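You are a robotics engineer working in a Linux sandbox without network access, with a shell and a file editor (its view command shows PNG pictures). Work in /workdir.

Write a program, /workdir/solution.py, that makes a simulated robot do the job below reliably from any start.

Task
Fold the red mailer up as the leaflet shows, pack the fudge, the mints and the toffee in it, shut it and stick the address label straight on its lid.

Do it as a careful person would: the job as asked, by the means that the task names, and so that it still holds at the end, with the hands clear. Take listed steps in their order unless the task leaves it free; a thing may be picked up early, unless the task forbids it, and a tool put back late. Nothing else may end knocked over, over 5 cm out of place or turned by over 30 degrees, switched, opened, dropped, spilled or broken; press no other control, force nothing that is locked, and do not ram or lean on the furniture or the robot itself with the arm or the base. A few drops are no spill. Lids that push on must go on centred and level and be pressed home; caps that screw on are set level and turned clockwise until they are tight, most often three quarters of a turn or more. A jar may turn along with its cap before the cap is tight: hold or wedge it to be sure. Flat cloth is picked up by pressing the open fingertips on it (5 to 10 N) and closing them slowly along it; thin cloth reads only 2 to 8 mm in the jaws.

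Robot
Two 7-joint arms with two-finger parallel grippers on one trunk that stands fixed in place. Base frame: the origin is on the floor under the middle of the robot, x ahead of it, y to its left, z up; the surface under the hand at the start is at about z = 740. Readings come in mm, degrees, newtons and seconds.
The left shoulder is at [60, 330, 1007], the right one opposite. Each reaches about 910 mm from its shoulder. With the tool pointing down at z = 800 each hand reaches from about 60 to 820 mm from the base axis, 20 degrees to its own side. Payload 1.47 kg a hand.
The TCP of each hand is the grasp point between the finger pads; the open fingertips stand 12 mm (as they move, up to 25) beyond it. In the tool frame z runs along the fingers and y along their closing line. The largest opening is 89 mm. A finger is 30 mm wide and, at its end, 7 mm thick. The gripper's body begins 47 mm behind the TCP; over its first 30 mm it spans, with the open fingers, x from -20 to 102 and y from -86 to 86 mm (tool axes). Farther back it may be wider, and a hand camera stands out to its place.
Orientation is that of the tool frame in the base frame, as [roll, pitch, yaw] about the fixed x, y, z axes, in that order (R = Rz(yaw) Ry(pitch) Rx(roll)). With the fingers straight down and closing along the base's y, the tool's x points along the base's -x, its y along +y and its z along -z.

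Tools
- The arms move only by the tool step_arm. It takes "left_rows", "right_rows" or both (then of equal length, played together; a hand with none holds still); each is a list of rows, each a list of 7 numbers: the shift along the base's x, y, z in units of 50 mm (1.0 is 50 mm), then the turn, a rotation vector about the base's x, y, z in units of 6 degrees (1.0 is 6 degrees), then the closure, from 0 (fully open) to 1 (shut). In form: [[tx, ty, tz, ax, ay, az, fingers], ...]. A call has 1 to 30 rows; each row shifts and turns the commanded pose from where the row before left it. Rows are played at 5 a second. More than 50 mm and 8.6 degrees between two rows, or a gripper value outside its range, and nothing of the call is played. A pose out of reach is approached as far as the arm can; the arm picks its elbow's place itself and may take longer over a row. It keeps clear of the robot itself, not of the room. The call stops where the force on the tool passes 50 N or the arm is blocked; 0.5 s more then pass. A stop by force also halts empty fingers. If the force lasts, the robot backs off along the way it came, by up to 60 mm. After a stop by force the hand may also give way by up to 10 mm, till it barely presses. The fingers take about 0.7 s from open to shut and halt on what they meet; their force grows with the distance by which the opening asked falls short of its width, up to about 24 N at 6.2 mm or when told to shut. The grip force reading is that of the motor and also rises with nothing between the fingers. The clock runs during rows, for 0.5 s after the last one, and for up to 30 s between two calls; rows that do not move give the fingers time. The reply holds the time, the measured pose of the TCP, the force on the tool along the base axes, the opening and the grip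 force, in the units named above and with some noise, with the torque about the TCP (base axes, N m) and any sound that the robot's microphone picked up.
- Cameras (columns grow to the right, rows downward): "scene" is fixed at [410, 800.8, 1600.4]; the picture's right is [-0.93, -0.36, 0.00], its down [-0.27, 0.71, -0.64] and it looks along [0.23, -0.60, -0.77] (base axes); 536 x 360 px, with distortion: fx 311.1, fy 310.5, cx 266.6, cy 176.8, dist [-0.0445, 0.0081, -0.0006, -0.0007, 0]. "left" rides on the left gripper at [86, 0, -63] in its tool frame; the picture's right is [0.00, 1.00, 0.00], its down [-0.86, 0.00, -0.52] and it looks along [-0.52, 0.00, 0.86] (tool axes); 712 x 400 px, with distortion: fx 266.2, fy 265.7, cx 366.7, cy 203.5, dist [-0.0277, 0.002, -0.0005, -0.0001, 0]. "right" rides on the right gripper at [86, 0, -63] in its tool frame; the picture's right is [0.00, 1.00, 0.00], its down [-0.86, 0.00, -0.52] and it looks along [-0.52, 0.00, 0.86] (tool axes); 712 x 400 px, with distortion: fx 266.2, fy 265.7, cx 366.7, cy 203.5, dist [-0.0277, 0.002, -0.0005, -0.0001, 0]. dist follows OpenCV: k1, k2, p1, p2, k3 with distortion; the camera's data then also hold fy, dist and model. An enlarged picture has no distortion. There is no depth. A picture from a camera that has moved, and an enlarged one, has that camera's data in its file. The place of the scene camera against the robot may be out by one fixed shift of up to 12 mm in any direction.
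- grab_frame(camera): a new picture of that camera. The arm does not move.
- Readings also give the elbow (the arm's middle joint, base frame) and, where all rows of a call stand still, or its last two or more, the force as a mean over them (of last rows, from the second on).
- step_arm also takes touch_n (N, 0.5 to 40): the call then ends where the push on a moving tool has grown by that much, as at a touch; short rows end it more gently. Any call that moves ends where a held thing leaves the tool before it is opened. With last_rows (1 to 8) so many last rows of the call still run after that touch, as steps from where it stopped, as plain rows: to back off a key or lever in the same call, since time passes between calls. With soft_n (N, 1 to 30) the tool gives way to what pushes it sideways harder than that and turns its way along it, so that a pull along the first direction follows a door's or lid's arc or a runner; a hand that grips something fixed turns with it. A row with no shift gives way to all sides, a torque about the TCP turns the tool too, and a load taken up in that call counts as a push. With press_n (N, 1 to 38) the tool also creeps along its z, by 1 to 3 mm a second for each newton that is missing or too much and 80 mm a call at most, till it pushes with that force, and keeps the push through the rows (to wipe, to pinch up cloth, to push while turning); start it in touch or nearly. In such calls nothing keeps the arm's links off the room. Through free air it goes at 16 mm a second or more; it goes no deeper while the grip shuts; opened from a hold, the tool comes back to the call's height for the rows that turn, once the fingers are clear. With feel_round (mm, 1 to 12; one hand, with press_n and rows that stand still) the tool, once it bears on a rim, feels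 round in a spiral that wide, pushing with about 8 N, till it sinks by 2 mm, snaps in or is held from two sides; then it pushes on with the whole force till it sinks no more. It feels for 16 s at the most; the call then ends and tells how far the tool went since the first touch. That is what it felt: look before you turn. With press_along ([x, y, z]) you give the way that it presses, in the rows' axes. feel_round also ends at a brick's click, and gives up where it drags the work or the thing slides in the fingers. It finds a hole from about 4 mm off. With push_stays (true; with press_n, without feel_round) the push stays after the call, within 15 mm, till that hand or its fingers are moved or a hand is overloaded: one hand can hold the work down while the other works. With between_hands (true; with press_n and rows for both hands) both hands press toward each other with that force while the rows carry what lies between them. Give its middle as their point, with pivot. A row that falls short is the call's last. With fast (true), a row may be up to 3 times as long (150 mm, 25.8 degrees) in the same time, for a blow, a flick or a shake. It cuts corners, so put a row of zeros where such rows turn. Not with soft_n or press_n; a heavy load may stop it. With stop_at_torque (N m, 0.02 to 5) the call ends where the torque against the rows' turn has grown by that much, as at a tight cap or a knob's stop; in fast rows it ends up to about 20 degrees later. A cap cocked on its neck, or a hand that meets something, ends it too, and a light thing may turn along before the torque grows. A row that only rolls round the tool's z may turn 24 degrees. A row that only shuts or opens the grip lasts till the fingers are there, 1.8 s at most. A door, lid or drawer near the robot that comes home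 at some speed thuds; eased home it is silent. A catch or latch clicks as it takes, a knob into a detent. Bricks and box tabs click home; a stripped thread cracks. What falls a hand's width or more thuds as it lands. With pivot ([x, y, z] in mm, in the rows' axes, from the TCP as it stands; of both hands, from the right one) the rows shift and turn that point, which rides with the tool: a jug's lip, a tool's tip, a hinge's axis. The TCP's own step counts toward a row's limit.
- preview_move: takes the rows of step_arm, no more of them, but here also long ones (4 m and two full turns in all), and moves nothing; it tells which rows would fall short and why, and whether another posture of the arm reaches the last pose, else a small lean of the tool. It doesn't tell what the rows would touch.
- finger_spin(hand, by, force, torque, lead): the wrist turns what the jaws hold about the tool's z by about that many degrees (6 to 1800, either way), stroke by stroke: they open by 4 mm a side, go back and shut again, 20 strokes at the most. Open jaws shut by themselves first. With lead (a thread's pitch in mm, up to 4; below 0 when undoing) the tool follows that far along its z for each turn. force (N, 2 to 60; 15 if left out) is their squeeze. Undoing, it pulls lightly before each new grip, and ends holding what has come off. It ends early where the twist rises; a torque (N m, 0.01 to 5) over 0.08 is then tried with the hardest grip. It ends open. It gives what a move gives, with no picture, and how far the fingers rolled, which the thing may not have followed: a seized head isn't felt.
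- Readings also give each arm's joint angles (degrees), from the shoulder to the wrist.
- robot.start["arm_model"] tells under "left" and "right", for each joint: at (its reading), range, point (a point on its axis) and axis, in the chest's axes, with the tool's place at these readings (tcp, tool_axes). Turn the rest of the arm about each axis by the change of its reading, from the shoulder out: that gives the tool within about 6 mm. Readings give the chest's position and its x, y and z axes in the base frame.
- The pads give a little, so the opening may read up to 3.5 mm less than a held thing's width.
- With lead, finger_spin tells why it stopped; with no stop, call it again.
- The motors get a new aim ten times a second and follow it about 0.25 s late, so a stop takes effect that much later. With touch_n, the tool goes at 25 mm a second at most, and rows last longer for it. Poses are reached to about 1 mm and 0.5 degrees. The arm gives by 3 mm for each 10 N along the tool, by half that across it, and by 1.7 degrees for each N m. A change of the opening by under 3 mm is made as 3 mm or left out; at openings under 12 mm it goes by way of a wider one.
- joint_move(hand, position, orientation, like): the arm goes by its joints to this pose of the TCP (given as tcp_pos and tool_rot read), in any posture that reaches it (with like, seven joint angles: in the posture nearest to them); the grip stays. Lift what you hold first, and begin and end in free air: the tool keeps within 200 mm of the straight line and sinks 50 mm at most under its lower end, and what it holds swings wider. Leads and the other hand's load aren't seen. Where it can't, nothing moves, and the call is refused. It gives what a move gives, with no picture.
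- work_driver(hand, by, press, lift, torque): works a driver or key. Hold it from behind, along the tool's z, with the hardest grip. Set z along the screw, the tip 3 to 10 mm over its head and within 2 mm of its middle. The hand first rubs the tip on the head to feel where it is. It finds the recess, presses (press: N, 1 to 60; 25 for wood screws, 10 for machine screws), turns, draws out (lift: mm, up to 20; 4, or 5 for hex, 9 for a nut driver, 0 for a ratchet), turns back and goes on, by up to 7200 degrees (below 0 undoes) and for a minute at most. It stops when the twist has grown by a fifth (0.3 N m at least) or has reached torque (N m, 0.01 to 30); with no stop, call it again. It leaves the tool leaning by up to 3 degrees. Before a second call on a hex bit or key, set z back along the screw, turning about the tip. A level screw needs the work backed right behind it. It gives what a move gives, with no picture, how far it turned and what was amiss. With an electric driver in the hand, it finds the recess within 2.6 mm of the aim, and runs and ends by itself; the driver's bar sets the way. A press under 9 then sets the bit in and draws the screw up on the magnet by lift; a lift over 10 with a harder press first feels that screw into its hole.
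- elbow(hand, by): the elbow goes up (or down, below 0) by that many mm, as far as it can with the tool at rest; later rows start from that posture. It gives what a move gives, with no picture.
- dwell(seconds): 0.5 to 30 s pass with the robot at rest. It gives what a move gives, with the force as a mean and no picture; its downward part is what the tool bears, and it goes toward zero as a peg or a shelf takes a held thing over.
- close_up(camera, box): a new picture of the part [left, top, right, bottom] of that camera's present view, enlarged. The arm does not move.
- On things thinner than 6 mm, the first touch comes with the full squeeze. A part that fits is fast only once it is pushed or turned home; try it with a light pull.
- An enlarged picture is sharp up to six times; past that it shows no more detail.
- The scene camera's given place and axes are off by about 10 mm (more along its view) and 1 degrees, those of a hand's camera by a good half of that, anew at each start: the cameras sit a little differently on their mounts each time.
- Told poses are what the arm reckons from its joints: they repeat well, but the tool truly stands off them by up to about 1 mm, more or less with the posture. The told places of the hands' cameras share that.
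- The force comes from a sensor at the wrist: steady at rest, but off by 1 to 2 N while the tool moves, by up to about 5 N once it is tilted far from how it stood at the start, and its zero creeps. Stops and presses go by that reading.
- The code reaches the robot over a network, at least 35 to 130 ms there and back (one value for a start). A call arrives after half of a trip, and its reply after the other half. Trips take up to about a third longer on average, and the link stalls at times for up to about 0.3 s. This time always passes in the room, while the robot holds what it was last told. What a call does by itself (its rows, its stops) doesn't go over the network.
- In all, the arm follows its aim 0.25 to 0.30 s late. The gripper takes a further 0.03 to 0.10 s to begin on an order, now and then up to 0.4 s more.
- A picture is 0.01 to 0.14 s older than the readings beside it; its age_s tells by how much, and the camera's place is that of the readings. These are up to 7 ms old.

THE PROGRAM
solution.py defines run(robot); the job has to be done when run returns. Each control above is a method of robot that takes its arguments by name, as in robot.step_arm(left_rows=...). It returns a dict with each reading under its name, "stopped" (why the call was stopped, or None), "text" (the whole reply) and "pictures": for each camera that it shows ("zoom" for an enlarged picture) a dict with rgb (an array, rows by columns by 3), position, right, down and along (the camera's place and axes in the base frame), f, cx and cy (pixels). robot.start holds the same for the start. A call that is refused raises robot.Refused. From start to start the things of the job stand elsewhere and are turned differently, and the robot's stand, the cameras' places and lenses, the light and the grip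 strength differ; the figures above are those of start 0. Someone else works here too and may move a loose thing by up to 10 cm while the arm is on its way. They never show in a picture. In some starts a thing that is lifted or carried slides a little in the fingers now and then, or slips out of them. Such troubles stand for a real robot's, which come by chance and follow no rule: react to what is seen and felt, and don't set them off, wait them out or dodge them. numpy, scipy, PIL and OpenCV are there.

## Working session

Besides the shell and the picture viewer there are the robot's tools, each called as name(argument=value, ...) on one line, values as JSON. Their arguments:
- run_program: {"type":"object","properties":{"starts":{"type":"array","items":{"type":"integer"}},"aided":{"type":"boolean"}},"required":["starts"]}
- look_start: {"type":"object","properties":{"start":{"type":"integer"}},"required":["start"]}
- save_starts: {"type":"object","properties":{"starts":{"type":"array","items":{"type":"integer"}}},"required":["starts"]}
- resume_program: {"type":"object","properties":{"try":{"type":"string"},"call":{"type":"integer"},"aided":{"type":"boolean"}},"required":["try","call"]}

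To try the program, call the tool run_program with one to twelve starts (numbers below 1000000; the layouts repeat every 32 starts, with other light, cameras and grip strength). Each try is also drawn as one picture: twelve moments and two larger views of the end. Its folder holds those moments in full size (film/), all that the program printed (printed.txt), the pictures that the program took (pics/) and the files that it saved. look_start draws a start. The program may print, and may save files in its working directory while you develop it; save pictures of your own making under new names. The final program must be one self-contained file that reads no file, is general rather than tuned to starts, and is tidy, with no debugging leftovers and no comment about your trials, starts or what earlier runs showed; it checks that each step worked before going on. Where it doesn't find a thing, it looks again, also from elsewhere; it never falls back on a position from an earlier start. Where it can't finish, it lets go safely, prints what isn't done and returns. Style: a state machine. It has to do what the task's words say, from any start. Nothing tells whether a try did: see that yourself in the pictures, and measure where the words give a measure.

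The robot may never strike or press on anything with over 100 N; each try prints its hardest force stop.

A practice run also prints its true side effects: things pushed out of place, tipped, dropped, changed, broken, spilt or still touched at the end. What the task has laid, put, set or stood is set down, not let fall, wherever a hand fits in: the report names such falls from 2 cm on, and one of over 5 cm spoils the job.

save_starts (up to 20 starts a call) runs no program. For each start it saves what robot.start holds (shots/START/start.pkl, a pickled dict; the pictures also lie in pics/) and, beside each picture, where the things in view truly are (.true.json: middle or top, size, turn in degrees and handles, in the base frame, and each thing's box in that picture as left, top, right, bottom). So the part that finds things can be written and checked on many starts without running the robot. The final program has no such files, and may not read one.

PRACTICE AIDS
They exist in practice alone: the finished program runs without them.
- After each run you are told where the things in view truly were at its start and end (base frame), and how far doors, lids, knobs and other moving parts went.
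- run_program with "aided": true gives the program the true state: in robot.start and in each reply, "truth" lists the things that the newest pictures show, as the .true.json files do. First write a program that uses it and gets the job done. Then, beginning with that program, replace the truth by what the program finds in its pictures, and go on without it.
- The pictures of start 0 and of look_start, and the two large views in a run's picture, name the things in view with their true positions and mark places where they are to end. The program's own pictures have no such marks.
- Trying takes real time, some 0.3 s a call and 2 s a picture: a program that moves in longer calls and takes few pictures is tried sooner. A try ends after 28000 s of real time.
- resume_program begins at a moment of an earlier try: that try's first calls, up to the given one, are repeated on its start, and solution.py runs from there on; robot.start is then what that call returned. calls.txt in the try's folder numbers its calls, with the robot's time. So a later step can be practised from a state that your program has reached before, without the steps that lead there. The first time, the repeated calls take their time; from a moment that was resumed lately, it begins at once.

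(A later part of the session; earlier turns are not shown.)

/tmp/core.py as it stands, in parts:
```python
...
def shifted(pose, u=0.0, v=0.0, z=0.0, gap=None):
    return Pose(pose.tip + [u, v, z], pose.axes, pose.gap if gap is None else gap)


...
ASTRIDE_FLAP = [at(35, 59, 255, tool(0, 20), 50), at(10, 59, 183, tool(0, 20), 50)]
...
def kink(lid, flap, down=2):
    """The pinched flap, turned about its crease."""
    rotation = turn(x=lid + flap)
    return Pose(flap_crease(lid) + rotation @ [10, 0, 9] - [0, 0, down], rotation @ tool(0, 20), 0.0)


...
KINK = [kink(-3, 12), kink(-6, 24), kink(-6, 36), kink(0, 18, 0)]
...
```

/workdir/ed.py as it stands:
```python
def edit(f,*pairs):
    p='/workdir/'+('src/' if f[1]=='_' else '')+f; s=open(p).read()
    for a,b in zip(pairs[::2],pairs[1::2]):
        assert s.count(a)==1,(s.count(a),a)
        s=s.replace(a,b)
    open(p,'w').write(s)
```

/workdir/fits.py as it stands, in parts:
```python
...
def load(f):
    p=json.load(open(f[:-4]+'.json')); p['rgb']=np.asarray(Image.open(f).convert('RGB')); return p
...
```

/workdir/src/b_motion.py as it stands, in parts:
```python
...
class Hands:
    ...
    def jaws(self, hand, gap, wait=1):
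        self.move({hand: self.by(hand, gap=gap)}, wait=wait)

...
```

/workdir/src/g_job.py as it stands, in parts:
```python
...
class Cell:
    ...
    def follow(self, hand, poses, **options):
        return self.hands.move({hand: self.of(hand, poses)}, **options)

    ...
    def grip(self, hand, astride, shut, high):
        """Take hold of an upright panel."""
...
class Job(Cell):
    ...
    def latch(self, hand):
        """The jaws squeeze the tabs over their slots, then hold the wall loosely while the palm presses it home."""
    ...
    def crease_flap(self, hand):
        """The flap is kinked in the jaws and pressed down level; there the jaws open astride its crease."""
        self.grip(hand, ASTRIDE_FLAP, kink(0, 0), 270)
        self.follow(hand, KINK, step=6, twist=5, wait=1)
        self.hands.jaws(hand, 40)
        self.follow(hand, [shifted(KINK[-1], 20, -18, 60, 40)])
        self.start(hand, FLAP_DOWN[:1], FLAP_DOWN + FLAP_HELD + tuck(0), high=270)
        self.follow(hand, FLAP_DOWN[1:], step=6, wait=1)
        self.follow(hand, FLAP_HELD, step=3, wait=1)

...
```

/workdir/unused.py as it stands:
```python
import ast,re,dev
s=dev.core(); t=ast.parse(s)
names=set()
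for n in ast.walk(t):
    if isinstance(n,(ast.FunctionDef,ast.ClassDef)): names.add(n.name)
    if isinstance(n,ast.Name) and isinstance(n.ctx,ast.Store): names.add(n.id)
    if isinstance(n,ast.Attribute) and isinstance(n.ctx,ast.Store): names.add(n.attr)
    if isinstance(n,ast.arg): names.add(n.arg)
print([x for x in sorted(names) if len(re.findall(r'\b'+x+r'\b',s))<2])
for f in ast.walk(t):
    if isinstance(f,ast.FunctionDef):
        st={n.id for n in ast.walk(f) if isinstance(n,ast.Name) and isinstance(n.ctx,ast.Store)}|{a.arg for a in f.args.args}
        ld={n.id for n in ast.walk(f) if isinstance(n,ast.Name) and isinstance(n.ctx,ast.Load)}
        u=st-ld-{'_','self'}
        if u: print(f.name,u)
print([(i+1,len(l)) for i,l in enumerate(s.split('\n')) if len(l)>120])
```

```bash
cd /workdir && sed -n 378,466p src/g_job.py && cat src/b_motion.py
```

```text
        self.follow(hand, LID_ARC[:5], step=12, wait=1)
        self.follow(hand, LID_ARC[3::-1] + [BESIDE_LID], step=20)
        hands.move({holder: [hands.by(holder, z=60), self.of(holder, aside)]})
        return self.check

    def crease_back(self):
        """The back wall is folded far over, so that it springs back to upright."""
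        behind = swung(LID_ARC[0], np.array([0, 59, 0]), turn(x=self.box["back"] - 48))._replace(axes=LIFTER)
        way = [shifted(behind, 105), behind] + [pose for pose in BACK_WALL_DOWN[1:] if pose.tip[1] < behind.tip[1]]
        hand = self.worker(way + BACK_WALL_FREE, ON_SIDE_PANEL)
        self.unsure = [wall_settings("back")]
        self.start(OTHER[hand], ON_SIDE_PANEL)
        self.hands.press(OTHER[hand], 22, stay=True)
        self.start(hand, way[:1], way + BACK_WALL_FREE)
        self.follow(hand, way[1:-1], step=15)
        self.follow(hand, way[-1:], step=8)
        self.overfold(hand, 1, 135, 158)
        self.follow(hand, BACK_WALL_FREE, step=15)
        return self.check

    def raise_front(self):
        overhangs = -95 < self.edge_v() < -54 and self.frame.offset(self.places[0])[1] < 10
        return self.crease_front if overhangs or self.box["front"] > 30 else self.place_blank

    def crease_front(self):
        """A finger scoops the front wall up from below the table's edge and folds it far over."""
        hand = self.worker(TO_FRONT + SCOOP + FRONT_WALL_UP, ON_FLOOR)
        self.unsure = [wall_settings("front")]
        self.start(OTHER[hand], ON_FLOOR, high=200)
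        self.hands.press(OTHER[hand], 25, stay=True)
        self.start(hand, TO_FRONT, SCOOP + FRONT_WALL_UP + FRONT_WALL_FREE)
        self.follow(hand, SCOOP, step=4)
        self.follow(hand, FRONT_WALL_UP, step=6)
        self.overfold(hand, -1, 150, 164)
        self.follow(hand, FRONT_WALL_FREE, step=12)
        self.follow(OTHER[hand], ON_FLOOR[1::-1])
        return self.check

    # ---- ears and side walls

    def hold_in_place(self, hand):
        """Grip the front wall, and slide the mailer to where both arms have room if it isn't there."""
        self.grip(hand, ASTRIDE_FRONT, GRIP_FRONT, 130)
        shift, angle = self.frame.offset(self.places[1])
        if shift > 20 or angle > 6:
            frames = frames_along([self.frame, self.places[1]])
            self.hands.move({hand: [frame.place(GRIP_FRONT, SIDE[hand]) for frame in frames]}, step=15, wait=1)
            self.box.update(x=frames[-1].x, y=frames[-1].y, yaw=frames[-1].yaw)
            self.watch([OTHER[hand]])

    def let_go_front(self, hand):
        self.hands.jaws(hand, 30, wait=2)
        self.follow(hand, [shifted(GRIP_FRONT, 30, 0, 90, 30)])

    def fold_ears(self):
        hand = RIGHT if min(self.box["right back ear"], self.box["right front ear"]) <= 40 else LEFT
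        self.hold_in_place(OTHER[hand])
        self.unsure = [[{ear: 90.0}] + either(ear, -50, 10) for ear in (f"{hand} back ear", f"{hand} front ear")]
        for end in (1, -1):
            self.fold(hand, *ear_fold(end))
        self.square_back(hand)
        self.let_go_front(OTHER[hand])
        return self.check

    def square_back(self, hand):
        """Push the back wall upright, so that its ears lie on the floor."""
        self.unsure.append(either("back", 70, 90))
        self.start(hand, BEHIND_LID[:1], BEHIND_LID)
        self.follow(hand, BEHIND_LID[1:], step=20, wait=3)
        self.follow(hand, BEHIND_LID[1::-1], step=30)

    def fold_side(self):
        """A side panel is rolled over the ears and latched, while the other hand holds the front wall."""
        hand = LEFT if self.box["left outer"] <= 80 else RIGHT
        self.hold_in_place(OTHER[hand])
        self.unsure = [[side_wall(hand, *angles)
                        for angles in (LATCHED, (55, 37, 68), (40, 37, 68), (45, 0, 0), (0, 0, 0))]]
        if self.box["back"] < 86:
            self.square_back(hand)
        if self.box[f"{hand} inner"] < 35:
            self.roll_side(hand)
        else:
            way = side_again(self.box[f"{hand} outer"])
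            self.start(hand, way[:1], way + SIDE_IN + OFF_SIDE)
            self.follow(hand, way[1:], step=10, wait=1)
        if self.follow(hand, SIDE_IN[:-1], step=3, touch_n=25):
            raise Trouble("a finger has landed on the side wall")
        self.latch(hand)
        self.follow(hand, OFF_SIDE[:1], wait=2)
# ------------------------------------------------------------------ arms

class Arm:
    """Kinematics of one arm, worked out for many postures at once."""

    def __init__(self, start, hand):
        model, chest = start["arm_model"][hand], np.array(start["chest position"])
        self.side = SIDE[hand]
        self.zero = np.array(model["at"])
        self.low, self.high = np.array(model["range"], float).T
        self.points = np.array(model["point"]) + chest
        self.axes = np.array(model["axis"]) / np.linalg.norm(model["axis"], axis=1)[:, None]
        self.cross = np.array([np.cross(np.eye(3), axis) for axis in self.axes])
        self.tcp, self.tool = np.array(model["tcp"]) + chest, np.array(model["tool_axes"]).T

    def forward(self, joints):
        """TCP, tool axes, joint points and joint axes of each posture."""
        angles = np.radians(joints - self.zero)[..., None, None]
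        turns = np.eye(3) + np.sin(angles) * self.cross + (1 - np.cos(angles)) * (self.cross @ self.cross)
        rotation, shift = np.tile(np.eye(3), (len(joints), 1, 1)), np.zeros((len(joints), 3))
        points, axes = [], []
        for k, (point, axis) in enumerate(zip(self.points, self.axes)):
            points.append(rotation @ point + shift)
            axes.append(rotation @ axis)
            rotation = rotation @ turns[:, k]
            shift = points[-1] - rotation @ point
        return rotation @ self.tcp + shift, rotation @ self.tool, np.stack(points, 1), np.stack(axes, 1)

    def step(self, joints, pose, pull=None):
        """The smallest joint step towards a pose, as the arm's own controller takes it."""
        tcp, axes, points, joint_axes = self.forward(joints)
        jacobian = np.concatenate([np.cross(joint_axes, tcp[:, None] - points), 200 * joint_axes], 2)
        error = np.hstack([tcp_of(pose) - tcp,
                           200 * Rotation.from_matrix(pose.axes @ axes.transpose(0, 2, 1)).as_rotvec()])
        rows = jacobian.transpose(0, 2, 1)
        inverse = jacobian @ np.linalg.inv(rows @ jacobian + 25 * np.eye(6))
        change = np.degrees(inverse @ error[..., None])
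        if pull is not None:
            change += (np.eye(7) - inverse @ rows) @ pull[..., None]
        change = change[..., 0] / np.maximum(1, np.abs(change).max(1) / 15)
        return np.clip(joints + change, self.low, self.high), np.linalg.norm(error, axis=1), points

    def postures(self, pose):
        """Postures for a pose, with the elbow from upright to far out and the hand rolled either way."""
        likes = np.array([[20 - 0.9 * swing, -10 + 0.3 * swing, swing, 120, 0, 60, roll]
                          for swing in (-150, -125, -105, -85, -60, -30, 0, 25) for roll in (-110, 110)], float)
        joints = likes
        for k in range(45):
            joints, _, _ = self.step(joints, pose, 0.3 * (likes - joints) * [1, 1, 1, 0, 0, 0, 0] if k < 35 else None)
        return joints

    def margins(self, joints, poses):
        """For each posture, how far it keeps from any limit while the tool follows the poses."""
        worst = np.full(len(joints), 30.0)
        for pose in densely(poses, 35, 7):
            for _ in range(3):
                joints, error, points = self.step(joints, pose)
            elbow = points[:, 3]
            worst = np.min([worst, (joints - self.low).min(1), (self.high - joints).min(1),
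                            2 * (175 - joints[:, 3]), joints[:, 3] - 25, 12 + np.abs(joints[:, 5]), 40 - 30 * error,
                            (-self.side * elbow[:, 1] - 110) / 3, (elbow[:, 2] - TABLE - 170) / 3], 0)
        return worst


def home_pose(hand, like, spin=0):
    """A pose in free air on the hand's own side, spun about as the given one."""
    return Pose(np.array([390, -260 * SIDE[hand], TABLE + 320]), tool(lean_and_spin(like.axes)[1] + spin), like.gap)


def over(start, end, high):
    """The way up to this height above the table, across and down again."""
    return [shifted(pose, z=max(0, TABLE + high - pose.tip[2])) for pose in (start, end)] + [end]


class Hands:
    """Moves both hands through poses and keeps track of what was commanded."""

    def __init__(self, robot):
        self.robot, self.reading = robot, robot.start
        self.arms = {hand: Arm(robot.start, hand) for hand in HANDS}
        self.aim = {hand: self.measured(hand) for hand in HANDS}
        self.heard, self.wary = "", False

    def gap(self, hand):
        return min(OPEN, max(0.0, self.reading[hand + "_finger_gap"]))

    def force(self, hand):
        return np.array(self.reading.get(hand + "_mean force", self.reading[hand + "_force"]), float)

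    def joints(self, hand):
        return np.array([self.reading[hand + "_joint angles"]], float)

    def measured(self, hand, gap=None):
        axes = Rotation.from_euler("xyz", self.reading[hand + "_tool_rot"], degrees=True).as_matrix()
        gap = self.gap(hand) if gap is None else gap
        return Pose(np.array(self.reading[hand + "_tcp_pos"]) + axes[:, 2] * finger_reach(gap), axes, gap)

    def shortfall(self):
        """By how many mm or degrees the last move missed a pose that was out of reach."""
        misses = re.findall(r"short by ([\d.]+) mm and ([\d.]+) deg", self.reading["text"])
        return max((float(miss) for pair in misses for miss in pair), default=0.0)

    def resync(self, hand):
        """Take the aim from the readings, allowing for how the arm gives under load."""
        pose = self.measured(hand, self.aim[hand].gap)
        load = pose.axes.T @ self.force(hand)
        give = pose.axes @ (load * [0.15, 0.15, 0.33]) if np.linalg.norm(load) > 2.5 else 0
        self.aim[hand] = pose._replace(tip=pose.tip - give)

    def move(self, ways, step=45, twist=8.4, wait=0, carrying=False, exact=True, **options):
        """Take each hand through its poses, in step with the other.

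        True if a touch, or the loss of what is carried, ended the move early. A hard touch that doesn't last
        is passed over. Wary hands make every move gently and give up at a touch.
        """
        if self.wary and not options:
            if self.move(ways, step, twist, wait, carrying, exact, touch_n=15):
                raise Trouble("a hand has met something")
            return False
        spare = 3 if options.get("touch_n", 0) > 8 else 0
        ways = {hand: [way] if isinstance(way, Pose) else list(way) for hand, way in ways.items()}
        length = max(map(len, ways.values())) + wait
        ways = {hand: way + way[-1:] * (length - len(way)) for hand, way in ways.items()}
        while any(ways.values()):
            paths = {hand: [self.aim[hand]] for hand in ways}
            for poses in zip(*ways.values()):
                legs = [(path[-1], pose) for path, pose in zip(paths.values(), poses)]
                count = max(steps_needed(*leg, step, twist) for leg in legs)
                for path, leg in zip(paths.values(), legs):
                    path += between(*leg, count)
            before = {hand: np.linalg.norm(self.force(hand)) for hand in ways}
            done, touched = self.play({hand: path[1:31] for hand, path in paths.items()}, options)
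            if touched and spare and "limit" not in self.reading["stopped"]:
                spare -= 1
                touched = any(np.linalg.norm(self.force(hand)) > before[hand] + options["touch_n"] / 3 for hand in ways)
            if exact and self.shortfall() > 4:
                raise Trouble("a pose is out of reach")
            if touched or carrying and "left the tool" in self.reading["text"]:
                return True
            ways = {hand: path[done + 1:] for hand, path in paths.items()}
        return False

    def play(self, paths, options):
        """One call of step_arm. Tells how many of the poses are behind it and whether a touch ended it."""
        rows = {hand + "_rows": [[*((tcp_of(b) - tcp_of(a)) / 50).tolist(),
                                  *(turn_vector(b.axes @ a.axes.T) / 6).tolist(),
                                  min(1.0, max(0.0, 1 - float(b.gap) / OPEN))]
                                 for a, b in zip([self.aim[hand]] + path, path)] for hand, path in paths.items()}
        self.reading = self.robot.step_arm(**rows, **options)
        text, stopped = self.reading["text"], self.reading["stopped"]
        self.heard += " ".join(re.findall(r"heard: (.*)", text))
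        row = re.search(r"stopped in row (\d+)", text)
        done = int(row.group(1)) - 1 if row else len(next(iter(paths.values())))
        for hand, path in paths.items():
            self.aim[hand] = path[min(done, len(path) - 1)]
            if stopped or self.shortfall() or "press_n" in options:
                self.resync(hand)
        if not stopped or "left the tool" in text:
            return done, False
        if "touch_n" in options:
            return done, True
        raise Trouble("an arm was stopped: " + str(stopped))

    def by(self, hand, x=0.0, y=0.0, z=0.0, gap=None):
        return shifted(self.aim[hand], x, y, z, gap)

    def jaws(self, hand, gap, wait=1):
        self.move({hand: self.by(hand, gap=gap)}, wait=wait)

    def press(self, hand, force, stay=False, rows=6):
        """Push straight down; with `stay` the push lasts until that hand moves again."""
        self.move({hand: self.aim[hand]}, wait=rows, press_n=force, press_along=[0, 0, -1],
                  **({"push_stays": True} if stay else {}))

    def ease(self, hand, poses):
        """How far the arm keeps from its limits along the poses, in the posture that suits them best."""
        arm, home = self.arms[hand], home_pose(hand, poses[0])
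        return arm.margins(arm.postures(home), [home] + over(home, poses[0], 130) + poses).max()

    def bring(self, plans, high=130):
        """Lift each hand to this height and take it to the first of its poses, in a posture fit for them all."""
        ways = {}
        for hand, poses in plans.items():
            arm, way = self.arms[hand], over(self.aim[hand], poses[0], high)
            margin = arm.margins(self.joints(hand), [self.aim[hand]] + way + poses)[0]
            if margin < 8:
                home = home_pose(hand, poses[0])._replace(gap=self.aim[hand].gap)
                joints = arm.postures(home)
                margins = arm.margins(joints, [home] + over(home, poses[0], high) + poses)
                if margins.max() > margin + 2:
                    out = max(([way[0], home_pose(hand, self.aim[hand], spin)] for spin in (0, 35, -35)),
                              key=lambda out: min(8, arm.margins(self.joints(hand), out)[0]))
                    self.move({hand: out}, exact=False)
                    self.repose(hand, home, joints[margins.argmax()])
                    way = over(home, poses[0], high)
            ways[hand] = way
        self.move(ways, wait=1, exact=False)
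        if self.shortfall():
            self.move({hand: way[-1] for hand, way in ways.items()}, wait=1)
        for hand in ways:
            self.resync(hand)

    def repose(self, hand, pose, joints):
        self.reading = self.robot.joint_move(
            hand=hand, position=tcp_of(pose).tolist(), like=joints.tolist(),
            orientation=Rotation.from_matrix(pose.axes).as_euler("xyz", degrees=True).tolist())
        self.aim[hand] = pose
        self.resync(hand)
        if self.reading["stopped"]:
            raise Trouble("an arm was stopped: " + str(self.reading["stopped"]))
```

```bash
cd /workdir && ls runs | tail -8; d=$(ls -d runs/071*133* 2>/dev/null); echo $d; cat $d/printed.txt | tail -40; tail -30 $d/log.txt | cut -c1-260
```

```text
068_start150
068_start154
068_start158
069_start129
070_start129
071_start129
071_start130
071_start133
runs/071_start133
423 1032s recover
     met[91] (476,0,-90) err(0,-1,-0)
428 1050s shut_lid
shut_lid: the fingers haven't got the card
433 1066s recover
     met[90] (476,0,-90) err(0,-1,-0) Rwing=80/90
438 1084s shut_lid
shut_lid: the fingers haven't got the card
443 1099s recover
     met[90] (476,0,-90) err(-0,-1,-0)
448 1118s shut_lid
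shut_lid: the fingers haven't got the card
453 1133s recover
     met[91] (476,0,-90) err(-0,-1,-0)
458 1151s shut_lid
shut_lid: the fingers haven't got the card
463 1166s recover
     met[92] (476,0,-90) err(-0,-1,-0)
468 1184s shut_lid
shut_lid: the fingers haven't got the card
473 1199s recover
     met[88] (475,0,-90) err(-1,-1,-0)
478 1217s shut_lid
shut_lid: the fingers haven't got the card
483 1232s recover
     met[92] (475,0,-90) err(-1,-1,-0)
488 1250s shut_lid
shut_lid: the fingers haven't got the card
493 1265s recover
     met[90] (475,0,-90) err(-1,-1,-0)
498 1283s shut_lid
shut_lid: the fingers haven't got the card
503 1298s recover
     met[91] (475,0,-90) err(-1,-1,-0)
508 1316s shut_lid
shut_lid: the fingers haven't got the card
513 1331s recover
     met[90] (475,0,-90) err(-1,-1,-0)
Not done: shut the lid, stick on the label
end 519 1358.8 
490 1257s step_ shut_lid:1727 start:1246 |l [-11.  80.  36.] F[1. 0. 1.] g49.7
491 1259s step_ shut_lid:1729 crease_flap:1741 grip:1280 start:1244 bring:337 |r [ 35.  60. 255.] F[-0. -0.  0.] g50.0
492 1263s step_ shut_lid:1729 crease_flap:1741 grip:1281 |r [ 10.  59. 183.] F[1. 1. 3.] g50.4
493 1265s step_ shut_lid:1729 crease_flap:1741 grip:1283 |r [ 10.  59. 181.] F[-0. -0. -0.] g0.0
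494 1269s step_ recover:1384 retreat:1333 |l [-69. 114.  96.] F[ 1. -0.  1.] g49.7
495 1273s step_ recover:1384 retreat:1333 |r [ 41.  59. 265.] F[-0. -0.  0.] g0.0
496 1283s step_ check:1380 watch:1180 look:1167 bring:337 |l [-190.   -0.  210.] F[0. 0. 1.] g88.7 |r [190.   0. 209.] F[-0. -0. -0.] g88.7
497 1283s grab_ check:1380 watch:1180 look:1168 view:1161 left
498 1283s grab_ check:1380 watch:1180 look:1168 view:1161 right
499 1288s step_ shut_lid:1727 start:1244 bring:337 |l [-189.  100.  120.] F[ 1. -0.  1.] g49.7
500 1290s step_ shut_lid:1727 start:1246 |l [-11.  80.  36.] F[0. 0. 1.] g49.7
501 1293s step_ shut_lid:1729 crease_flap:1741 grip:1280 start:1244 bring:337 |r [ 34.  59. 255.] F[-1. -0.  0.] g50.4
502 1296s step_ shut_lid:1729 crease_flap:1741 grip:1281 |r [ 11.  59. 184.] F[-0.  1.  2.] g50.0
503 1298s step_ shut_lid:1729 crease_flap:1741 grip:1283 |r [ 10.  59. 181.] F[ 0.  0. -0.] g0.0
504 1302s step_ recover:1384 retreat:1333 |l [-68. 114.  96.] F[ 1. -0.  1.] g49.7
505 1306s step_ recover:1384 retreat:1333 |r [ 41.  58. 266.] F[-0. -0.  0.] g0.0
506 1316s step_ check:1380 watch:1180 look:1167 bring:337 |l [-190.   -0.  209.] F[0. 0. 1.] g88.7 |r [190.   1. 210.] F[-0.  0.  0.] g88.7
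507 1316s grab_ check:1380 watch:1180 look:1168 view:1161 left
508 1316s grab_ check:1380 watch:1180 look:1168 view:1161 right
509 1321s step_ shut_lid:1727 start:1244 bring:337 |l [-190.  100.  121.] F[ 1. -0.  1.] g49.7
510 1323s step_ shut_lid:1727 start:1246 |l [-10.  79.  36.] F[ 1. -0.  1.] g49.7
511 1326s step_ shut_lid:1729 crease_flap:1741 grip:1280 start:1244 bring:337 |r [ 35.  59. 255.] F[-0. -1. -0.] g50.4
512 1329s step_ shut_lid:1729 crease_flap:1741 grip:1281 |r [ 10.  59. 183.] F[-0.  0.  3.] g50.4
513 1331s step_ shut_lid:1729 crease_flap:1741 grip:1283 |r [ 10.  59. 181.] F[-0. -0.  0.] g0.0
514 1335s step_ recover:1384 retreat:1333 |l [-68. 114.  95.] F[ 1. -0.  1.] g49.7
515 1339s step_ recover:1384 retreat:1333 |r [ 41.  59. 265.] F[-0. -0. -0.] g0.0
516 1349s step_ check:1380 watch:1180 look:1167 bring:337 |l [-190.   -1.  209.] F[1. 0. 1.] g88.7 |r [191.   1. 210.] F[-0.  0. -0.] g88.7
517 1349s grab_ check:1380 watch:1180 look:1168 view:1161 left
518 1349s grab_ check:1380 watch:1180 look:1168 view:1161 right
519 1359s step_ finish:1390 bring:337 |l [-280.  -76.  321.] F[ 0. -0.  1.] g88.7 |r [281. -73. 320.] F[-1. -0. -0.] g88.7
```

```bash
cd /workdir && cat tail_dev.py build.py; cat src/c_model.py
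```

```text
# ================================================================== development harness
import pickle, base64, time, traceback, zlib
np.set_printoptions(suppress=True, linewidth=200, precision=1)
TN = {"front": "front wall", "back": "back wall", "lid": "lid", "flap": "tuck flap"}
for _h in HANDS:
    TN.update({f"{_h} front ear": f"{_h} front ear", f"{_h} back ear": f"{_h} back ear", f"{_h} wing": f"{_h} lid wing",
               f"{_h} outer": f"{_h} outer wall", f"{_h} top": f"{_h} wall top", f"{_h} inner": f"{_h} inner wall"})
def _short(c): return c.replace("left ", "L").replace("right ", "R").replace("front ear", "fe").replace("back ear", "be")
class Proxy:
    def __init__(s, robot, n):
        s.r, s.n, s.start, s.Refused, s.T, s.now, s.clock = robot, n, dict(robot.start), robot.Refused, {}, {}, robot.start["clock"]
        s.log = open("log.txt", "w"); s.job = None
    def __getattr__(s, name):
        def call(**k):
            import sys
            f = sys._getframe(1); where = []
            while f:
                if f.f_code.co_name not in ("play", "move", "follow", "run", "wrapped", "<listcomp>", "<module>", "<lambda>") and "self" in f.f_locals and isinstance(f.f_locals["self"], (Cell, Hands)):
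                    where.append(f"{f.f_code.co_name}:{f.f_lineno}")
                f = f.f_back
            s.n += 1
            try: r = getattr(s.r, name)(**k)
            except s.Refused as e:
                print(s.n, "REFUSED", name, e, file=s.log, flush=True); raise
            s.clock = r.get("clock", s.clock)
            for t in r.get("truth", []): s.T[t["name"]] = s.now[t["name"]] = t
            line = f"{s.n} {s.clock:.0f}s {name[:5]} {' '.join(where[::-1])}"
            if name != "grab_frame":
                for h in HANDS:
                    if h + "_rows" in k or k.get("hand") == h:
                        F = s.job.frame if s.job.box else ROOM; a = Rotation.from_euler("xyz", r[h + "_tool_rot"], degrees=True).as_matrix(); g = r[h + "_finger_gap"]
                        line += f" |{h[0]} {F.local(np.array(r[h + '_tcp_pos']) + a[:, 2] * finger_reach(min(g, 88.7))).round()} F{(F.axes.T @ np.array(r.get(h + '_mean force', r[h + '_force']))).round()} g{g:.1f}" + (" q" + str(np.array(r[h + "_joint angles"]).round().astype(int)).replace("  ", " ") if r["stopped"] else "")
                notes = [l for l in r["text"].split("\n") if not l.startswith(("left_", "right_", "chest", "clock", "left joints", "right joints")) and "changed by as much" not in l and "stops so far" not in l]
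                if notes: line += " NOTE " + " / ".join(x[:150] for x in notes)
            else: line += " " + k["camera"]
            print(line, file=s.log, flush=True)
            return r
        return call
_fit = fit_mailer
def fit_mailer(views, state, choices):
    out = _fit(views, state, choices); MET.append(int(100 * out[1])); FITS.append((JOB[0].robot.n, len(views), dict(state), choices, (dict(out[0]), out[1]), dict(JOB[0].robot.now))); return out
MET, FITS, JOB = [], [], []
KEEP = ("gains", "mounts", "box", "edge", "easel", "label", "sweets", "packed", "unsure", "places", "labelled", "done", "visits")
def report(job):
    P = job.robot; o = ""
    if job.box and MET:
        b = job.box; t = P.now.get("red mailer"); o += f" met{MET} ({b['x']:.0f},{b['y']:.0f},{b['yaw']:.0f})"
        if t: o += f" err({b['x'] - t['centre'][0]:.0f},{b['y'] - t['centre'][1]:.0f},{wrap(b['yaw'] - t['yaw']):.0f})"
        for c in CREASES:
            t = P.now.get("red mailer " + TN[c]); v = t and t["now"]
            if abs(b[c] - SHOWN.get(c, (0, 0))[0]) > 5 or (t and abs(v - SHOWN.get(c, (0, 0))[1]) > 5):
                o += f" {_short(c)}={b[c]:.0f}" + (f"/{v:.0f}" if t else ""); SHOWN[c] = (b[c], v if t else b[c])
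    MET.clear(); P.now.clear(); return o
SHOWN = {}
def run(robot):
    saved = pickle.loads(zlib.decompress(base64.b64decode(RESUME))) if RESUME else None
    P = Proxy(robot, saved["n"] if saved else 0)
    if saved: P.start["arm_model"], P.start["chest position"] = saved["model"]
    job = P.job = Job(P); JOB[:] = [job]; snaps = {}
    if saved:
        for k in KEEP:
            if k in saved["job"]: setattr(job, k, saved["job"][k])
        if job.places: job.places = [Frame(*p) for p in job.places]
        job.hands.aim = {h: Pose(*p) for h, p in saved["aim"].items()}
    for name in [n for n, f in vars(Job).items() if callable(f)]:
        def wrapit(name, f):
            def wrapped(*a, **k):
                if name == "decide":
                    d = {k: getattr(job, k) for k in KEEP if hasattr(job, k)}
                    if d["places"]: d["places"] = [(p.x, p.y, p.yaw) for p in d["places"]]
                    snaps[P.n] = pickle.dumps(dict(n=P.n, job=d, aim={h: tuple(p) for h, p in job.hands.aim.items()}, model=(P.start["arm_model"], P.start["chest position"])))
                    pickle.dump(snaps, open("snaps.pkl", "wb")); pickle.dump(FITS, open("fits.pkl", "wb"))
                    o = report(job)
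                    if o: print("   ", o)
                    if STOP and STOP in job.done or sum(job.visits[g[0]] > MOST for g in job.goals()): return None
                elif name in STATES:
                    o = report(job)
                    if o: print("   ", o)
                    print(f"{P.n} {P.clock:.0f}s {name}")
                return f(*a, **k)
            wrapped.__name__ = name
            return wrapped
        if name == "decide" or name in STATES: setattr(job, name, wrapit(name, getattr(job, name)))
    try:
        if saved: job.watch()
        job.run()
    except Exception: print(traceback.format_exc()[-900:])
    print("end", P.n, P.clock, report(job))
STATES = "survey clear_table place_blank lift_lid crease_back crease_front fold_ears fold_side pack fold_wing shut_lid stick_label recover check_label".split()
"""build.py [final] | [stop=GOAL] [resume=RUN:CALL]"""
import sys,dev,glob,pickle,base64,zlib
a=dict(x.split('=') if '=' in x else (x,1) for x in sys.argv[1:])
s=dev.core()
if 'final' not in a:
    R=''
    if 'resume' in a:
        r,c=a['resume'].split(':'); d=glob.glob(f'/workdir/runs/{r}*')[0]
        R=base64.b64encode(zlib.compress(pickle.load(open(d+'/snaps.pkl','rb'))[int(c)])).decode(); print(d,'resume call',int(c)-sum('REFUSED' in l and int(l.split()[0])<=int(c) for l in open(d+'/log.txt')))
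    s+=open('/workdir/tail_dev.py').read()+f"STOP={a.get('stop','')!r}\nRESUME={R!r}\nMOST={a.get('most',4)}\n"
    if 'extra' in a: s+=open(a['extra']).read()
open('/workdir/solution.py','w').write(s); compile(s,'s','exec')
# ------------------------------------------------------------------ shapes of the things

CARD = 2.7
SWEETS = {"fudge": np.array([90, 50, 19]), "mints": np.array([75, 48, 18]), "toffee": np.array([90, 48, 19])}
LABEL, LABEL_HEIGHT, STAND = (64, 92), 70.0, np.array([92, 104, 72])

Face = namedtuple("Face", "rim skin")


def outline(corners, mirrored=True):
    """Points a few mm apart round a polygon; of a mirrored one only a half is given."""
    corners = np.array(corners + ([(-a, b) for a, b in corners[::-1]] if mirrored else []), float)
    return np.vstack([np.linspace(a, b, max(1, int(np.linalg.norm(b - a) / 6)), endpoint=False)
                      for a, b in zip(corners, np.roll(corners, -1, 0))])


# Each panel's outline is given along its crease and away from it.
OUTLINES = {
    "base": outline([(103.2, -59), (103.2, 59)]),
    "front": outline([(99.8, 0), (99.8, 57.8), (11.5, 57.8), (8, 51), (3, 47.8)]),
    "back": outline([(99.8, 0), (99.8, 58.3)]),
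    "lid": outline([(91.5, 0), (91.5, 114.3)]),
    "flap": outline([(87, 0), (87, 33), (83, 43), (75, 49.5), (66, 51.5)]),
    "ear": outline([(3, 0), (56, 0), (53.5, 31), (40, 54.7), (3, 54.7)], False),
    "wing": outline([(1.5, 0), (8, 16), (17, 26.5), (27.5, 35.3), (52, 48.7), (91, 48.7), (108, 0)], False),
    "outer": outline([(60, 0), (60, 58)]),
    "top": outline([(56.5, 0), (56.5, 6.8)]),
    "inner": outline([(55.8, 0), (53, 56.3)]),
}
CREASES = ["front", "back", "lid", "flap"] + [f"{hand} {part}" for hand in HANDS for part in (
    "front ear", "back ear", "wing", "outer", "top", "inner")]
LATCHED = (90.0, 86.0, 94.0)


def side_wall(hand, outer, top, inner):
    return {f"{hand} outer": outer, f"{hand} top": top, f"{hand} inner": inner}


def frame_of(state):
    return Frame(state["x"], state["y"], state["yaw"])


def mailer_faces(state):
    """The mailer's panels, for its place and the angles of its creases."""
    frame, faces = frame_of(state), []
    length, depth, up = frame.axes.T

    def panel(crease, kind, origin, along, away, normal):
        c, s = cosd(state.get(crease, 0)), sind(state.get(crease, 0))
        away, normal = c * away + s * normal, c * normal - s * away
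        faces.append(Face(origin + OUTLINES[kind] @ [along, away], normal * CARD / 2))
        return origin, away, normal

    middle = frame.origin + up * CARD / 2
    panel("base", "base", middle, length, depth, up)
    front = panel("front", "front", middle - 59 * depth, length, -depth, up)
    back = panel("back", "back", middle + 59 * depth, length, depth, up)
    lid = panel("lid", "lid", back[0] + 58.3 * back[1], length, *back[1:])
    panel("flap", "flap", lid[0] + 114.3 * lid[1], length, *lid[1:])
    for hand in HANDS:
        out = SIDE[hand] * length
        for part, kind, (origin, away, normal), half in (
                ("front ear", "ear", front, 99.8), ("back ear", "ear", back, 99.8), ("wing", "wing", lid, 91.5)):
            panel(f"{hand} {part}", kind, origin + half * out, away, out, normal)
        link = middle, out, up
        for kind, width in (("outer", 103.2), ("top", 58), ("inner", 6.8)):
            link = panel(f"{hand} {kind}", kind, link[0] + width * link[1], depth, *link[1:])
    return faces


def block_faces(state, size):
    """The faces of a block that stands on the table."""
    frame = frame_of(state)
    low = np.array([(-1, -1, 0), (1, -1, 0), (1, 1, 0), (-1, 1, 0)]) * size / 2
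    high = low + [0, 0, size[2]]
    sides = [[low[k - 1], low[k], high[k], high[k - 1]] for k in range(4)]
    return [Face(frame.world(rim), np.zeros(3)) for rim in [high] + sides]


def label_faces(state):
    rim = outline([(LABEL[0] / 2, -LABEL[1] / 2), (LABEL[0] / 2, LABEL[1] / 2)])
    return [Face(frame_of(state).world(np.c_[rim, np.full(len(rim), state["z"])]), np.zeros(3))]
```

```bash
cd /workdir && d=runs/071_start133; grep -n "shut_lid" $d/printed.txt | head -3; sed -n '/fold_wing/,$p' $d/printed.txt | head -22; grep -n "crease_flap" $d/log.txt | head -16 | cut -c1-220; python3 - <<'E'
import pickle
F=pickle.load(open('/workdir/runs/071_start133/fits.pkl','rb'))
for f in F[-4:]:
    print(f[0],{k:round(f[4][0][k],1) for k in ('back','lid','flap')},{k:v['now'] for k,v in f[5].items() if 'now' in v and any(x in k for x in ('back wall','lid','flap'))})
print(sorted(pickle.load(open('/workdir/runs/071_start133/snaps.pkl','rb'))))
E
```

```text
45:392 936s shut_lid
46:shut_lid: INJECTED at 404
49:408 983s shut_lid
360 851s fold_wing
     met[93] (471,10,-90) err(-0,-1,0) Rwing=75/90
376 892s fold_wing
     met[92] (474,10,-90) err(-0,-1,0) Lwing=88/90
392 936s shut_lid
shut_lid: INJECTED at 404
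404 968s recover
     met[93] (477,0,-90) err(-0,-1,-0) flap=32/30
408 983s shut_lid
shut_lid: the fingers haven't got the card
413 998s recover
     met[91] (477,1,-90) err(-0,-0,-0)
418 1016s shut_lid
shut_lid: the fingers haven't got the card
423 1032s recover
     met[91] (476,0,-90) err(0,-1,-0)
428 1050s shut_lid
shut_lid: the fingers haven't got the card
433 1066s recover
     met[90] (476,0,-90) err(0,-1,-0) Rwing=80/90
438 1084s shut_lid
shut_lid: the fingers haven't got the card
395:395 946s step_ shut_lid:1729 crease_flap:1741 grip:1280 start:1244 bring:337 |r [ 34.  58. 256.] F[-0. -0. -1.] g50.0
396:396 950s step_ shut_lid:1729 crease_flap:1741 grip:1281 |r [ 11.  59. 183.] F[ 0. -1. -1.] g50.0
397:397 951s step_ shut_lid:1729 crease_flap:1741 grip:1283 |r [ 10.  59. 181.] F[-1. -1.  2.] g2.9
398:398 954s step_ shut_lid:1729 crease_flap:1742 |r [ 11.  56. 181.] F[ 0. -1. -0.] g2.9
399:399 956s step_ shut_lid:1729 crease_flap:1743 jaws:308 |r [ 11.  56. 182.] F[-0. -0. -1.] g40.0
400:400 957s step_ shut_lid:1729 crease_flap:1744 |r [ 30.  38. 242.] F[-1. -1. -0.] g40.0
401:401 959s step_ shut_lid:1729 crease_flap:1745 start:1244 bring:333 |r [271. -84. 320.] F[ 0. -0. -0.] g40.0
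402:402 962s joint shut_lid:1729 crease_flap:1745 start:1244 bring:334 repose:344 |r [270. -84. 320.] F[-0. -0. -1.] g40.0
403:403 965s step_ shut_lid:1729 crease_flap:1745 start:1244 bring:337 |r [  0.  56. 244.] F[-0. -0. -0.] g0.0
404:404 968s step_ shut_lid:1729 crease_flap:1746 |r [  1.  20. 203.] F[ 1. -2.  6.] g0.0
411:411 993s step_ shut_lid:1729 crease_flap:1741 grip:1280 start:1244 bring:337 |r [ 34.  58. 255.] F[ 0. -0. -1.] g50.4
412:412 996s step_ shut_lid:1729 crease_flap:1741 grip:1281 |r [ 10.  59. 184.] F[1. 0. 2.] g50.4
413:413 998s step_ shut_lid:1729 crease_flap:1741 grip:1283 |r [ 11.  59. 181.] F[ 0. -0. -1.] g0.0
421:421 1027s step_ shut_lid:1729 crease_flap:1741 grip:1280 start:1244 bring:337 |r [ 35.  59. 255.] F[ 0. -0.  0.] g50.4
422:422 1030s step_ shut_lid:1729 crease_flap:1741 grip:1281 |r [ 11.  59. 184.] F[0. 1. 2.] g50.4
423:423 1032s step_ shut_lid:1729 crease_flap:1741 grip:1283 |r [ 11.  58. 181.] F[-0. -0. -0.] g0.0
488 {'back': np.float64(90.2), 'lid': np.float64(2.6), 'flap': np.float64(30.1)} {'red mailer tuck flap': 30.2, 'red mailer lid': 1.3, 'red mailer left lid wing': 90.1, 'red mailer right lid wing': 90.0, 'red mailer back wall': 91.3}
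498 {'back': np.float64(90.1), 'lid': np.float64(3.1), 'flap': np.float64(29.4)} {'red mailer tuck flap': 30.2, 'red mailer left lid wing': 90.1, 'red mailer lid': 1.6, 'red mailer right lid wing': 90.0, 'red mailer back wall': 91.3}
508 {'back': np.float64(90.3), 'lid': np.float64(2.4), 'flap': np.float64(30.7)} {'red mailer tuck flap': 30.2, 'red mailer left lid wing': 90.1, 'red mailer lid': 1.3, 'red mailer right lid wing': 90.0, 'red mailer back wall': 91.3}
518 {'back': np.float64(90.4), 'lid': np.float64(2.6), 'flap': np.float64(30.1)} {'red mailer tuck flap': 30.2, 'red mailer lid': 1.5, 'red mailer left lid wing': 90.1, 'red mailer right lid wing': 90.0, 'red mailer back wall': 91.3}
[0, 9, 66, 110, 126, 144, 165, 191, 214, 231, 271, 300, 319, 341, 360, 376, 392, 408, 418, 428, 438, 448, 458, 468, 478, 488, 498, 508, 518]
```

```bash
cd /workdir && sed -n '/^def fit_mailer/,/^def /p' src/d_sight.py; python3 - <<'E'
import pickle,glob
for d in sorted(glob.glob('/workdir/runs/06[4-7]*')):
    try: F=pickle.load(open(d+'/fits.pkl','rb'))
    except: continue
    for f in F:
        b=f[4][0]
        if b['left wing']>70 and b['right wing']>70 and b['lid']<85:
            print(d[-12:],f[0],{k:round(b[k],1) for k in ('back','lid','flap')},{k[11:]:v['now'] for k,v in f[5].items() if 'now' in v and k[11:] in ('back wall','lid','tuck flap')})
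E
```

```text
def fit_mailer(views, state, choices):
    """The mailer near where it was, and how much of its outline the views bear out.

    Each of the choices lists the settings that some creases may have by now.
    """
    match = Match(views, mailer_faces, "red", otherwise=0.7)
    for step in (16, 4):
        for settings in choices:
            likely = sorted(({**state, **setting} for setting in settings), key=match)[-3:]
            state = max((match.climb(trial, dict.fromkeys(settings[0], 8), 1, 60) for trial in likely), key=match)
        state = match.climb(state, {"x": step, "y": step, "yaw": step / 2.5}, 2)
    changed = [crease for settings in choices for crease in settings[0]]
    spreads = {"x": 8, "y": 8, "yaw": 4, **{crease: 6 if crease in changed else 3 for crease in CREASES}}
    return fit_edges(views, mailer_faces, state, spreads)[:2]


def calibrate(views, mounts, blank):
/064_start32 306 {'back': np.float64(89.8), 'lid': np.float64(1.0), 'flap': np.float64(-1.2)} {'tuck flap': -0.5, 'lid': 0.8, 'back wall': 89.9}
/064_start35 295 {'back': np.float64(89.3), 'lid': np.float64(1.8), 'flap': np.float64(-1.2)} {'tuck flap': -0.9, 'lid': 1.0, 'back wall': 90.0}
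/064_start39 370 {'back': np.float64(89.3), 'lid': np.float64(1.6), 'flap': np.float64(-1.8)} {'tuck flap': -0.4, 'lid': 0.7, 'back wall': 89.8}
/064_start40 310 {'back': np.float64(89.3), 'lid': np.float64(1.6), 'flap': np.float64(-0.0)} {'tuck flap': -0.8, 'lid': 0.9, 'back wall': 90.0}
/064_start43 342 {'back': np.float64(89.5), 'lid': np.float64(2.2), 'flap': np.float64(-0.5)} {'tuck flap': -1.5, 'lid': 1.6, 'back wall': 90.1}
/064_start52 323 {'back': np.float64(88.8), 'lid': np.float64(1.4), 'flap': np.float64(-0.2)} {'tuck flap': -0.1, 'lid': 0.5, 'back wall': 89.8}
/066_start53 321 {'back': np.float64(89.4), 'lid': np.float64(2.1), 'flap': np.float64(-3.0)} {'tuck flap': -1.1, 'lid': 1.1, 'back wall': 90.1}
/066_start55 314 {'back': np.float64(89.4), 'lid': np.float64(1.8), 'flap': np.float64(-1.2)} {'tuck flap': -1.1, 'lid': 1.2, 'back wall': 90.0}
/066_start56 314 {'back': np.float64(89.6), 'lid': np.float64(1.8), 'flap': np.float64(-0.0)} {'tuck flap': -1.4, 'lid': 1.3, 'back wall': 90.1}
/066_start57 335 {'back': np.float64(88.9), 'lid': np.float64(1.7), 'flap': np.float64(-1.0)} {'tuck flap': -0.2, 'lid': 0.4, 'back wall': 89.8}
/066_start59 334 {'back': np.float64(89.2), 'lid': np.float64(2.5), 'flap': np.float64(-2.7)} {'tuck flap': -1.5, 'lid': 1.5, 'back wall': 90.1}
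/066_start61 309 {'back': np.float64(89.3), 'lid': np.float64(1.5), 'flap': np.float64(0.1)} {'tuck flap': -0.7, 'lid': 0.8, 'back wall': 89.9}
/066_start63 302 {'back': np.float64(89.1), 'lid': np.float64(1.1), 'flap': np.float64(-0.6)} {'tuck flap': 0.1, 'lid': -0.0, 'back wall': 89.8}
/066_start80 338 {'back': np.float64(88.9), 'lid': np.float64(2.3), 'flap': np.float64(-0.7)} {'tuck flap': -0.8, 'lid': 1.2, 'back wall': 90.0}
067_start112 348 {'back': np.float64(88.9), 'lid': np.float64(1.7), 'flap': np.float64(-0.3)} {'tuck flap': -0.7, 'lid': 0.8, 'back wall': 89.9}
/067_start49 357 {'back': np.float64(89.3), 'lid': np.float64(2.1), 'flap': np.float64(-1.6)} {'tuck flap': -0.9, 'lid': 1.1, 'back wall': 90.2}
/067_start50 315 {'back': np.float64(89.3), 'lid': np.float64(1.0), 'flap': np.float64(1.0)} {'tuck flap': -0.1, 'lid': 0.3, 'back wall': 89.8}
/067_start86 372 {'back': np.float64(88.7), 'lid': np.float64(0.8), 'flap': np.float64(0.6)} {'tuck flap': 0.8, 'lid': -0.3, 'back wall': 89.5}
/067_start88 320 {'back': np.float64(89.4), 'lid': np.float64(1.6), 'flap': np.float64(-1.6)} {'tuck flap': -0.9, 'lid': 0.9, 'back wall': 89.9}
```

```bash
cd /workdir && python3 - <<'E'
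from ed import edit
edit('g_job.py','''        """The flap is kinked in the jaws and pressed down level; there the jaws open astride its crease."""
        self.grip(hand, ASTRIDE_FLAP, kink(0, 0), 270)
        self.follow(hand, KINK, step=6, twist=5, wait=1)
        self.hands.jaws(hand, 40)
        self.follow(hand, [shifted(KINK[-1], 20, -18, 60, 40)])
''','''        """A straight flap is kinked in the jaws. It is pressed down level; there the jaws open astride its crease."""
        if self.box["flap"] < 14:
            self.grip(hand, ASTRIDE_FLAP, kink(0, 0), 270)
            self.follow(hand, KINK, step=6, twist=5, wait=1)
            self.hands.jaws(hand, 40)
            self.follow(hand, [shifted(KINK[-1], 20, -18, 60, 40)])
''')
E
grep -n "latch\|INJ" runs/071_start130/log.txt | cut -c1-230; grep -n "INJ\|fold_side" -A1 runs/071_start130/printed.txt | cut -c1-200
for d in runs/06[4-7]*; do echo $d $(grep -c "latch.*press" $d/log.txt) $(grep "latch" $d/log.txt | grep -c click); done
```

```text
234:234 570s step_ fold_side:1562 latch:1587 |l [-95.  -8.  19.] F[ 3. -3. 22.] g22.4
235:235 572s step_ fold_side:1562 latch:1590 jaws:308 |l [-101.   -8.   10.] F[-0. -0.  0.] g13.4
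236:236 574s step_ fold_side:1562 latch:1591 |l [-100.   22.   34.] F[ 0. -0.  0.] g13.4
237:237 576s step_ fold_side:1562 latch:1592 jaws:308 |l [-100.   22.   34.] F[ 0. -0. -0.] g9.9 NOTE heard: click, click
238:238 577s step_ fold_side:1562 latch:1593 press:312 |l [-100.   22.   26.] F[-0. -0.  3.] g9.6
259:259 652s step_ fold_side:1562 latch:1587 |r [95. -7. 18.] F[-1. -4. 20.] g22.1
260:260 653s step_ fold_side:1562 latch:1590 jaws:308 |r [96. -6. 18.] F[-0. -2. 19.] g16.6
261:261 655s step_ fold_side:1562 latch:1591 |r [99. 17. 29.] F[-2. -2. -1.] g13.1 q[ 134 -38 -98 150 -108  52 -62] NOTE stopped in row 6 (right hand): the held thing left the tool; the commanded pose is now the measured one
262:262 656s step_ fold_side:1562 latch:1591 |r [99. 21. 33.] F[-1. -1. -0.] g13.1
263:263 658s step_ fold_side:1562 latch:1592 jaws:308 |r [99. 21. 33.] F[-0. -0. -0.] g12.5
264:264 660s step_ fold_side:1562 latch:1593 press:312 |r [99. 22. 26.] F[ 3. -2. 12.] g11.5
265:265 662s step_ fold_side:1562 latch:1594 |r [98. 22. 25.] F[ 3. -1. 15.] g15.4
266:266 665s step_ fold_side:1562 latch:1587 |r [101. -10.   9.] F[-0. -0.  2.] g9.3
267:267 666s step_ fold_side:1562 latch:1590 jaws:308 |r [102. -10.   8.] F[-1. -1. -1.] g13.1
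268:268 668s step_ fold_side:1562 latch:1591 |r [102.  20.  32.] F[-0. -0. -0.] g13.1
269:269 670s step_ fold_side:1562 latch:1592 jaws:308 |r [102.  20.  32.] F[-2. -0.  0.] g10.2
270:270 672s step_ fold_side:1562 latch:1593 press:312 |r [100.  19.  24.] F[ 1. -3. 16.] g10.2 NOTE heard: click, click
271:271 674s step_ fold_side:1562 latch:1594 |r [100.  20.  23.] F[ 2. -3. 18.] g15.4
272:272 676s step_ fold_side:1562 latch:1596 press:312 |r [100.  19.  23.] F[ 3. -4. 22.] g15.4
15:crease_back: INJECTED at 72
16-72 148s recover
--
28:fold_ears: INJECTED at 165
29-     met[86] (412,1,-90) err(1,0,0) Louter=0/0 Rbe=-33/74
--
36:222 533s fold_side
37:fold_side: INJECTED at 238
38-238 577s recover
--
40:247 615s fold_side
41-     met[93] (415,0,-88) err(-0,0,-0) Router=90/90 Rtop=86/89 Rinner=94/90
--
53:shut_lid: INJECTED at 389
54-389 948s recover
runs/064_start32 5 2
runs/064_start35 5 2
runs/064_start39 4 2
runs/064_start40 6 2
runs/064_start43 4 2
runs/064_start48 31 2
runs/064_start51 4 2
runs/064_start52 5 2
runs/065_start48 3 1
runs/066_start53 5 2
runs/066_start54 5 2
runs/066_start55 5 2
runs/066_start56 5 2
runs/066_start57 4 2
runs/066_start59 5 2
runs/066_start61 4 2
runs/066_start63 4 2
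runs/066_start80 4 2
runs/067_start112 4 2
runs/067_start49 6 2
runs/067_start50 5 2
runs/067_start54 6 2
runs/067_start86 4 2
runs/067_start88 4 2
```

```bash
cd /workdir && python3 unused.py; python3 build.py most=12; python3 dry.py 3 22 | tail -5; python3 build.py most=12 resume=071_start133:408
```

```text
['__call__']
[]
The mailer is packed, shut and labelled.
3 calls 253 clock 684 reposes 22 B 513 40 {'pack:rroom': 3} 16s
The mailer is packed, shut and labelled.
22 calls 268 clock 725 reposes 28 B 410 0 {'pack:rroom': 0} 19s
/workdir/runs/071_start133 resume call 408
```

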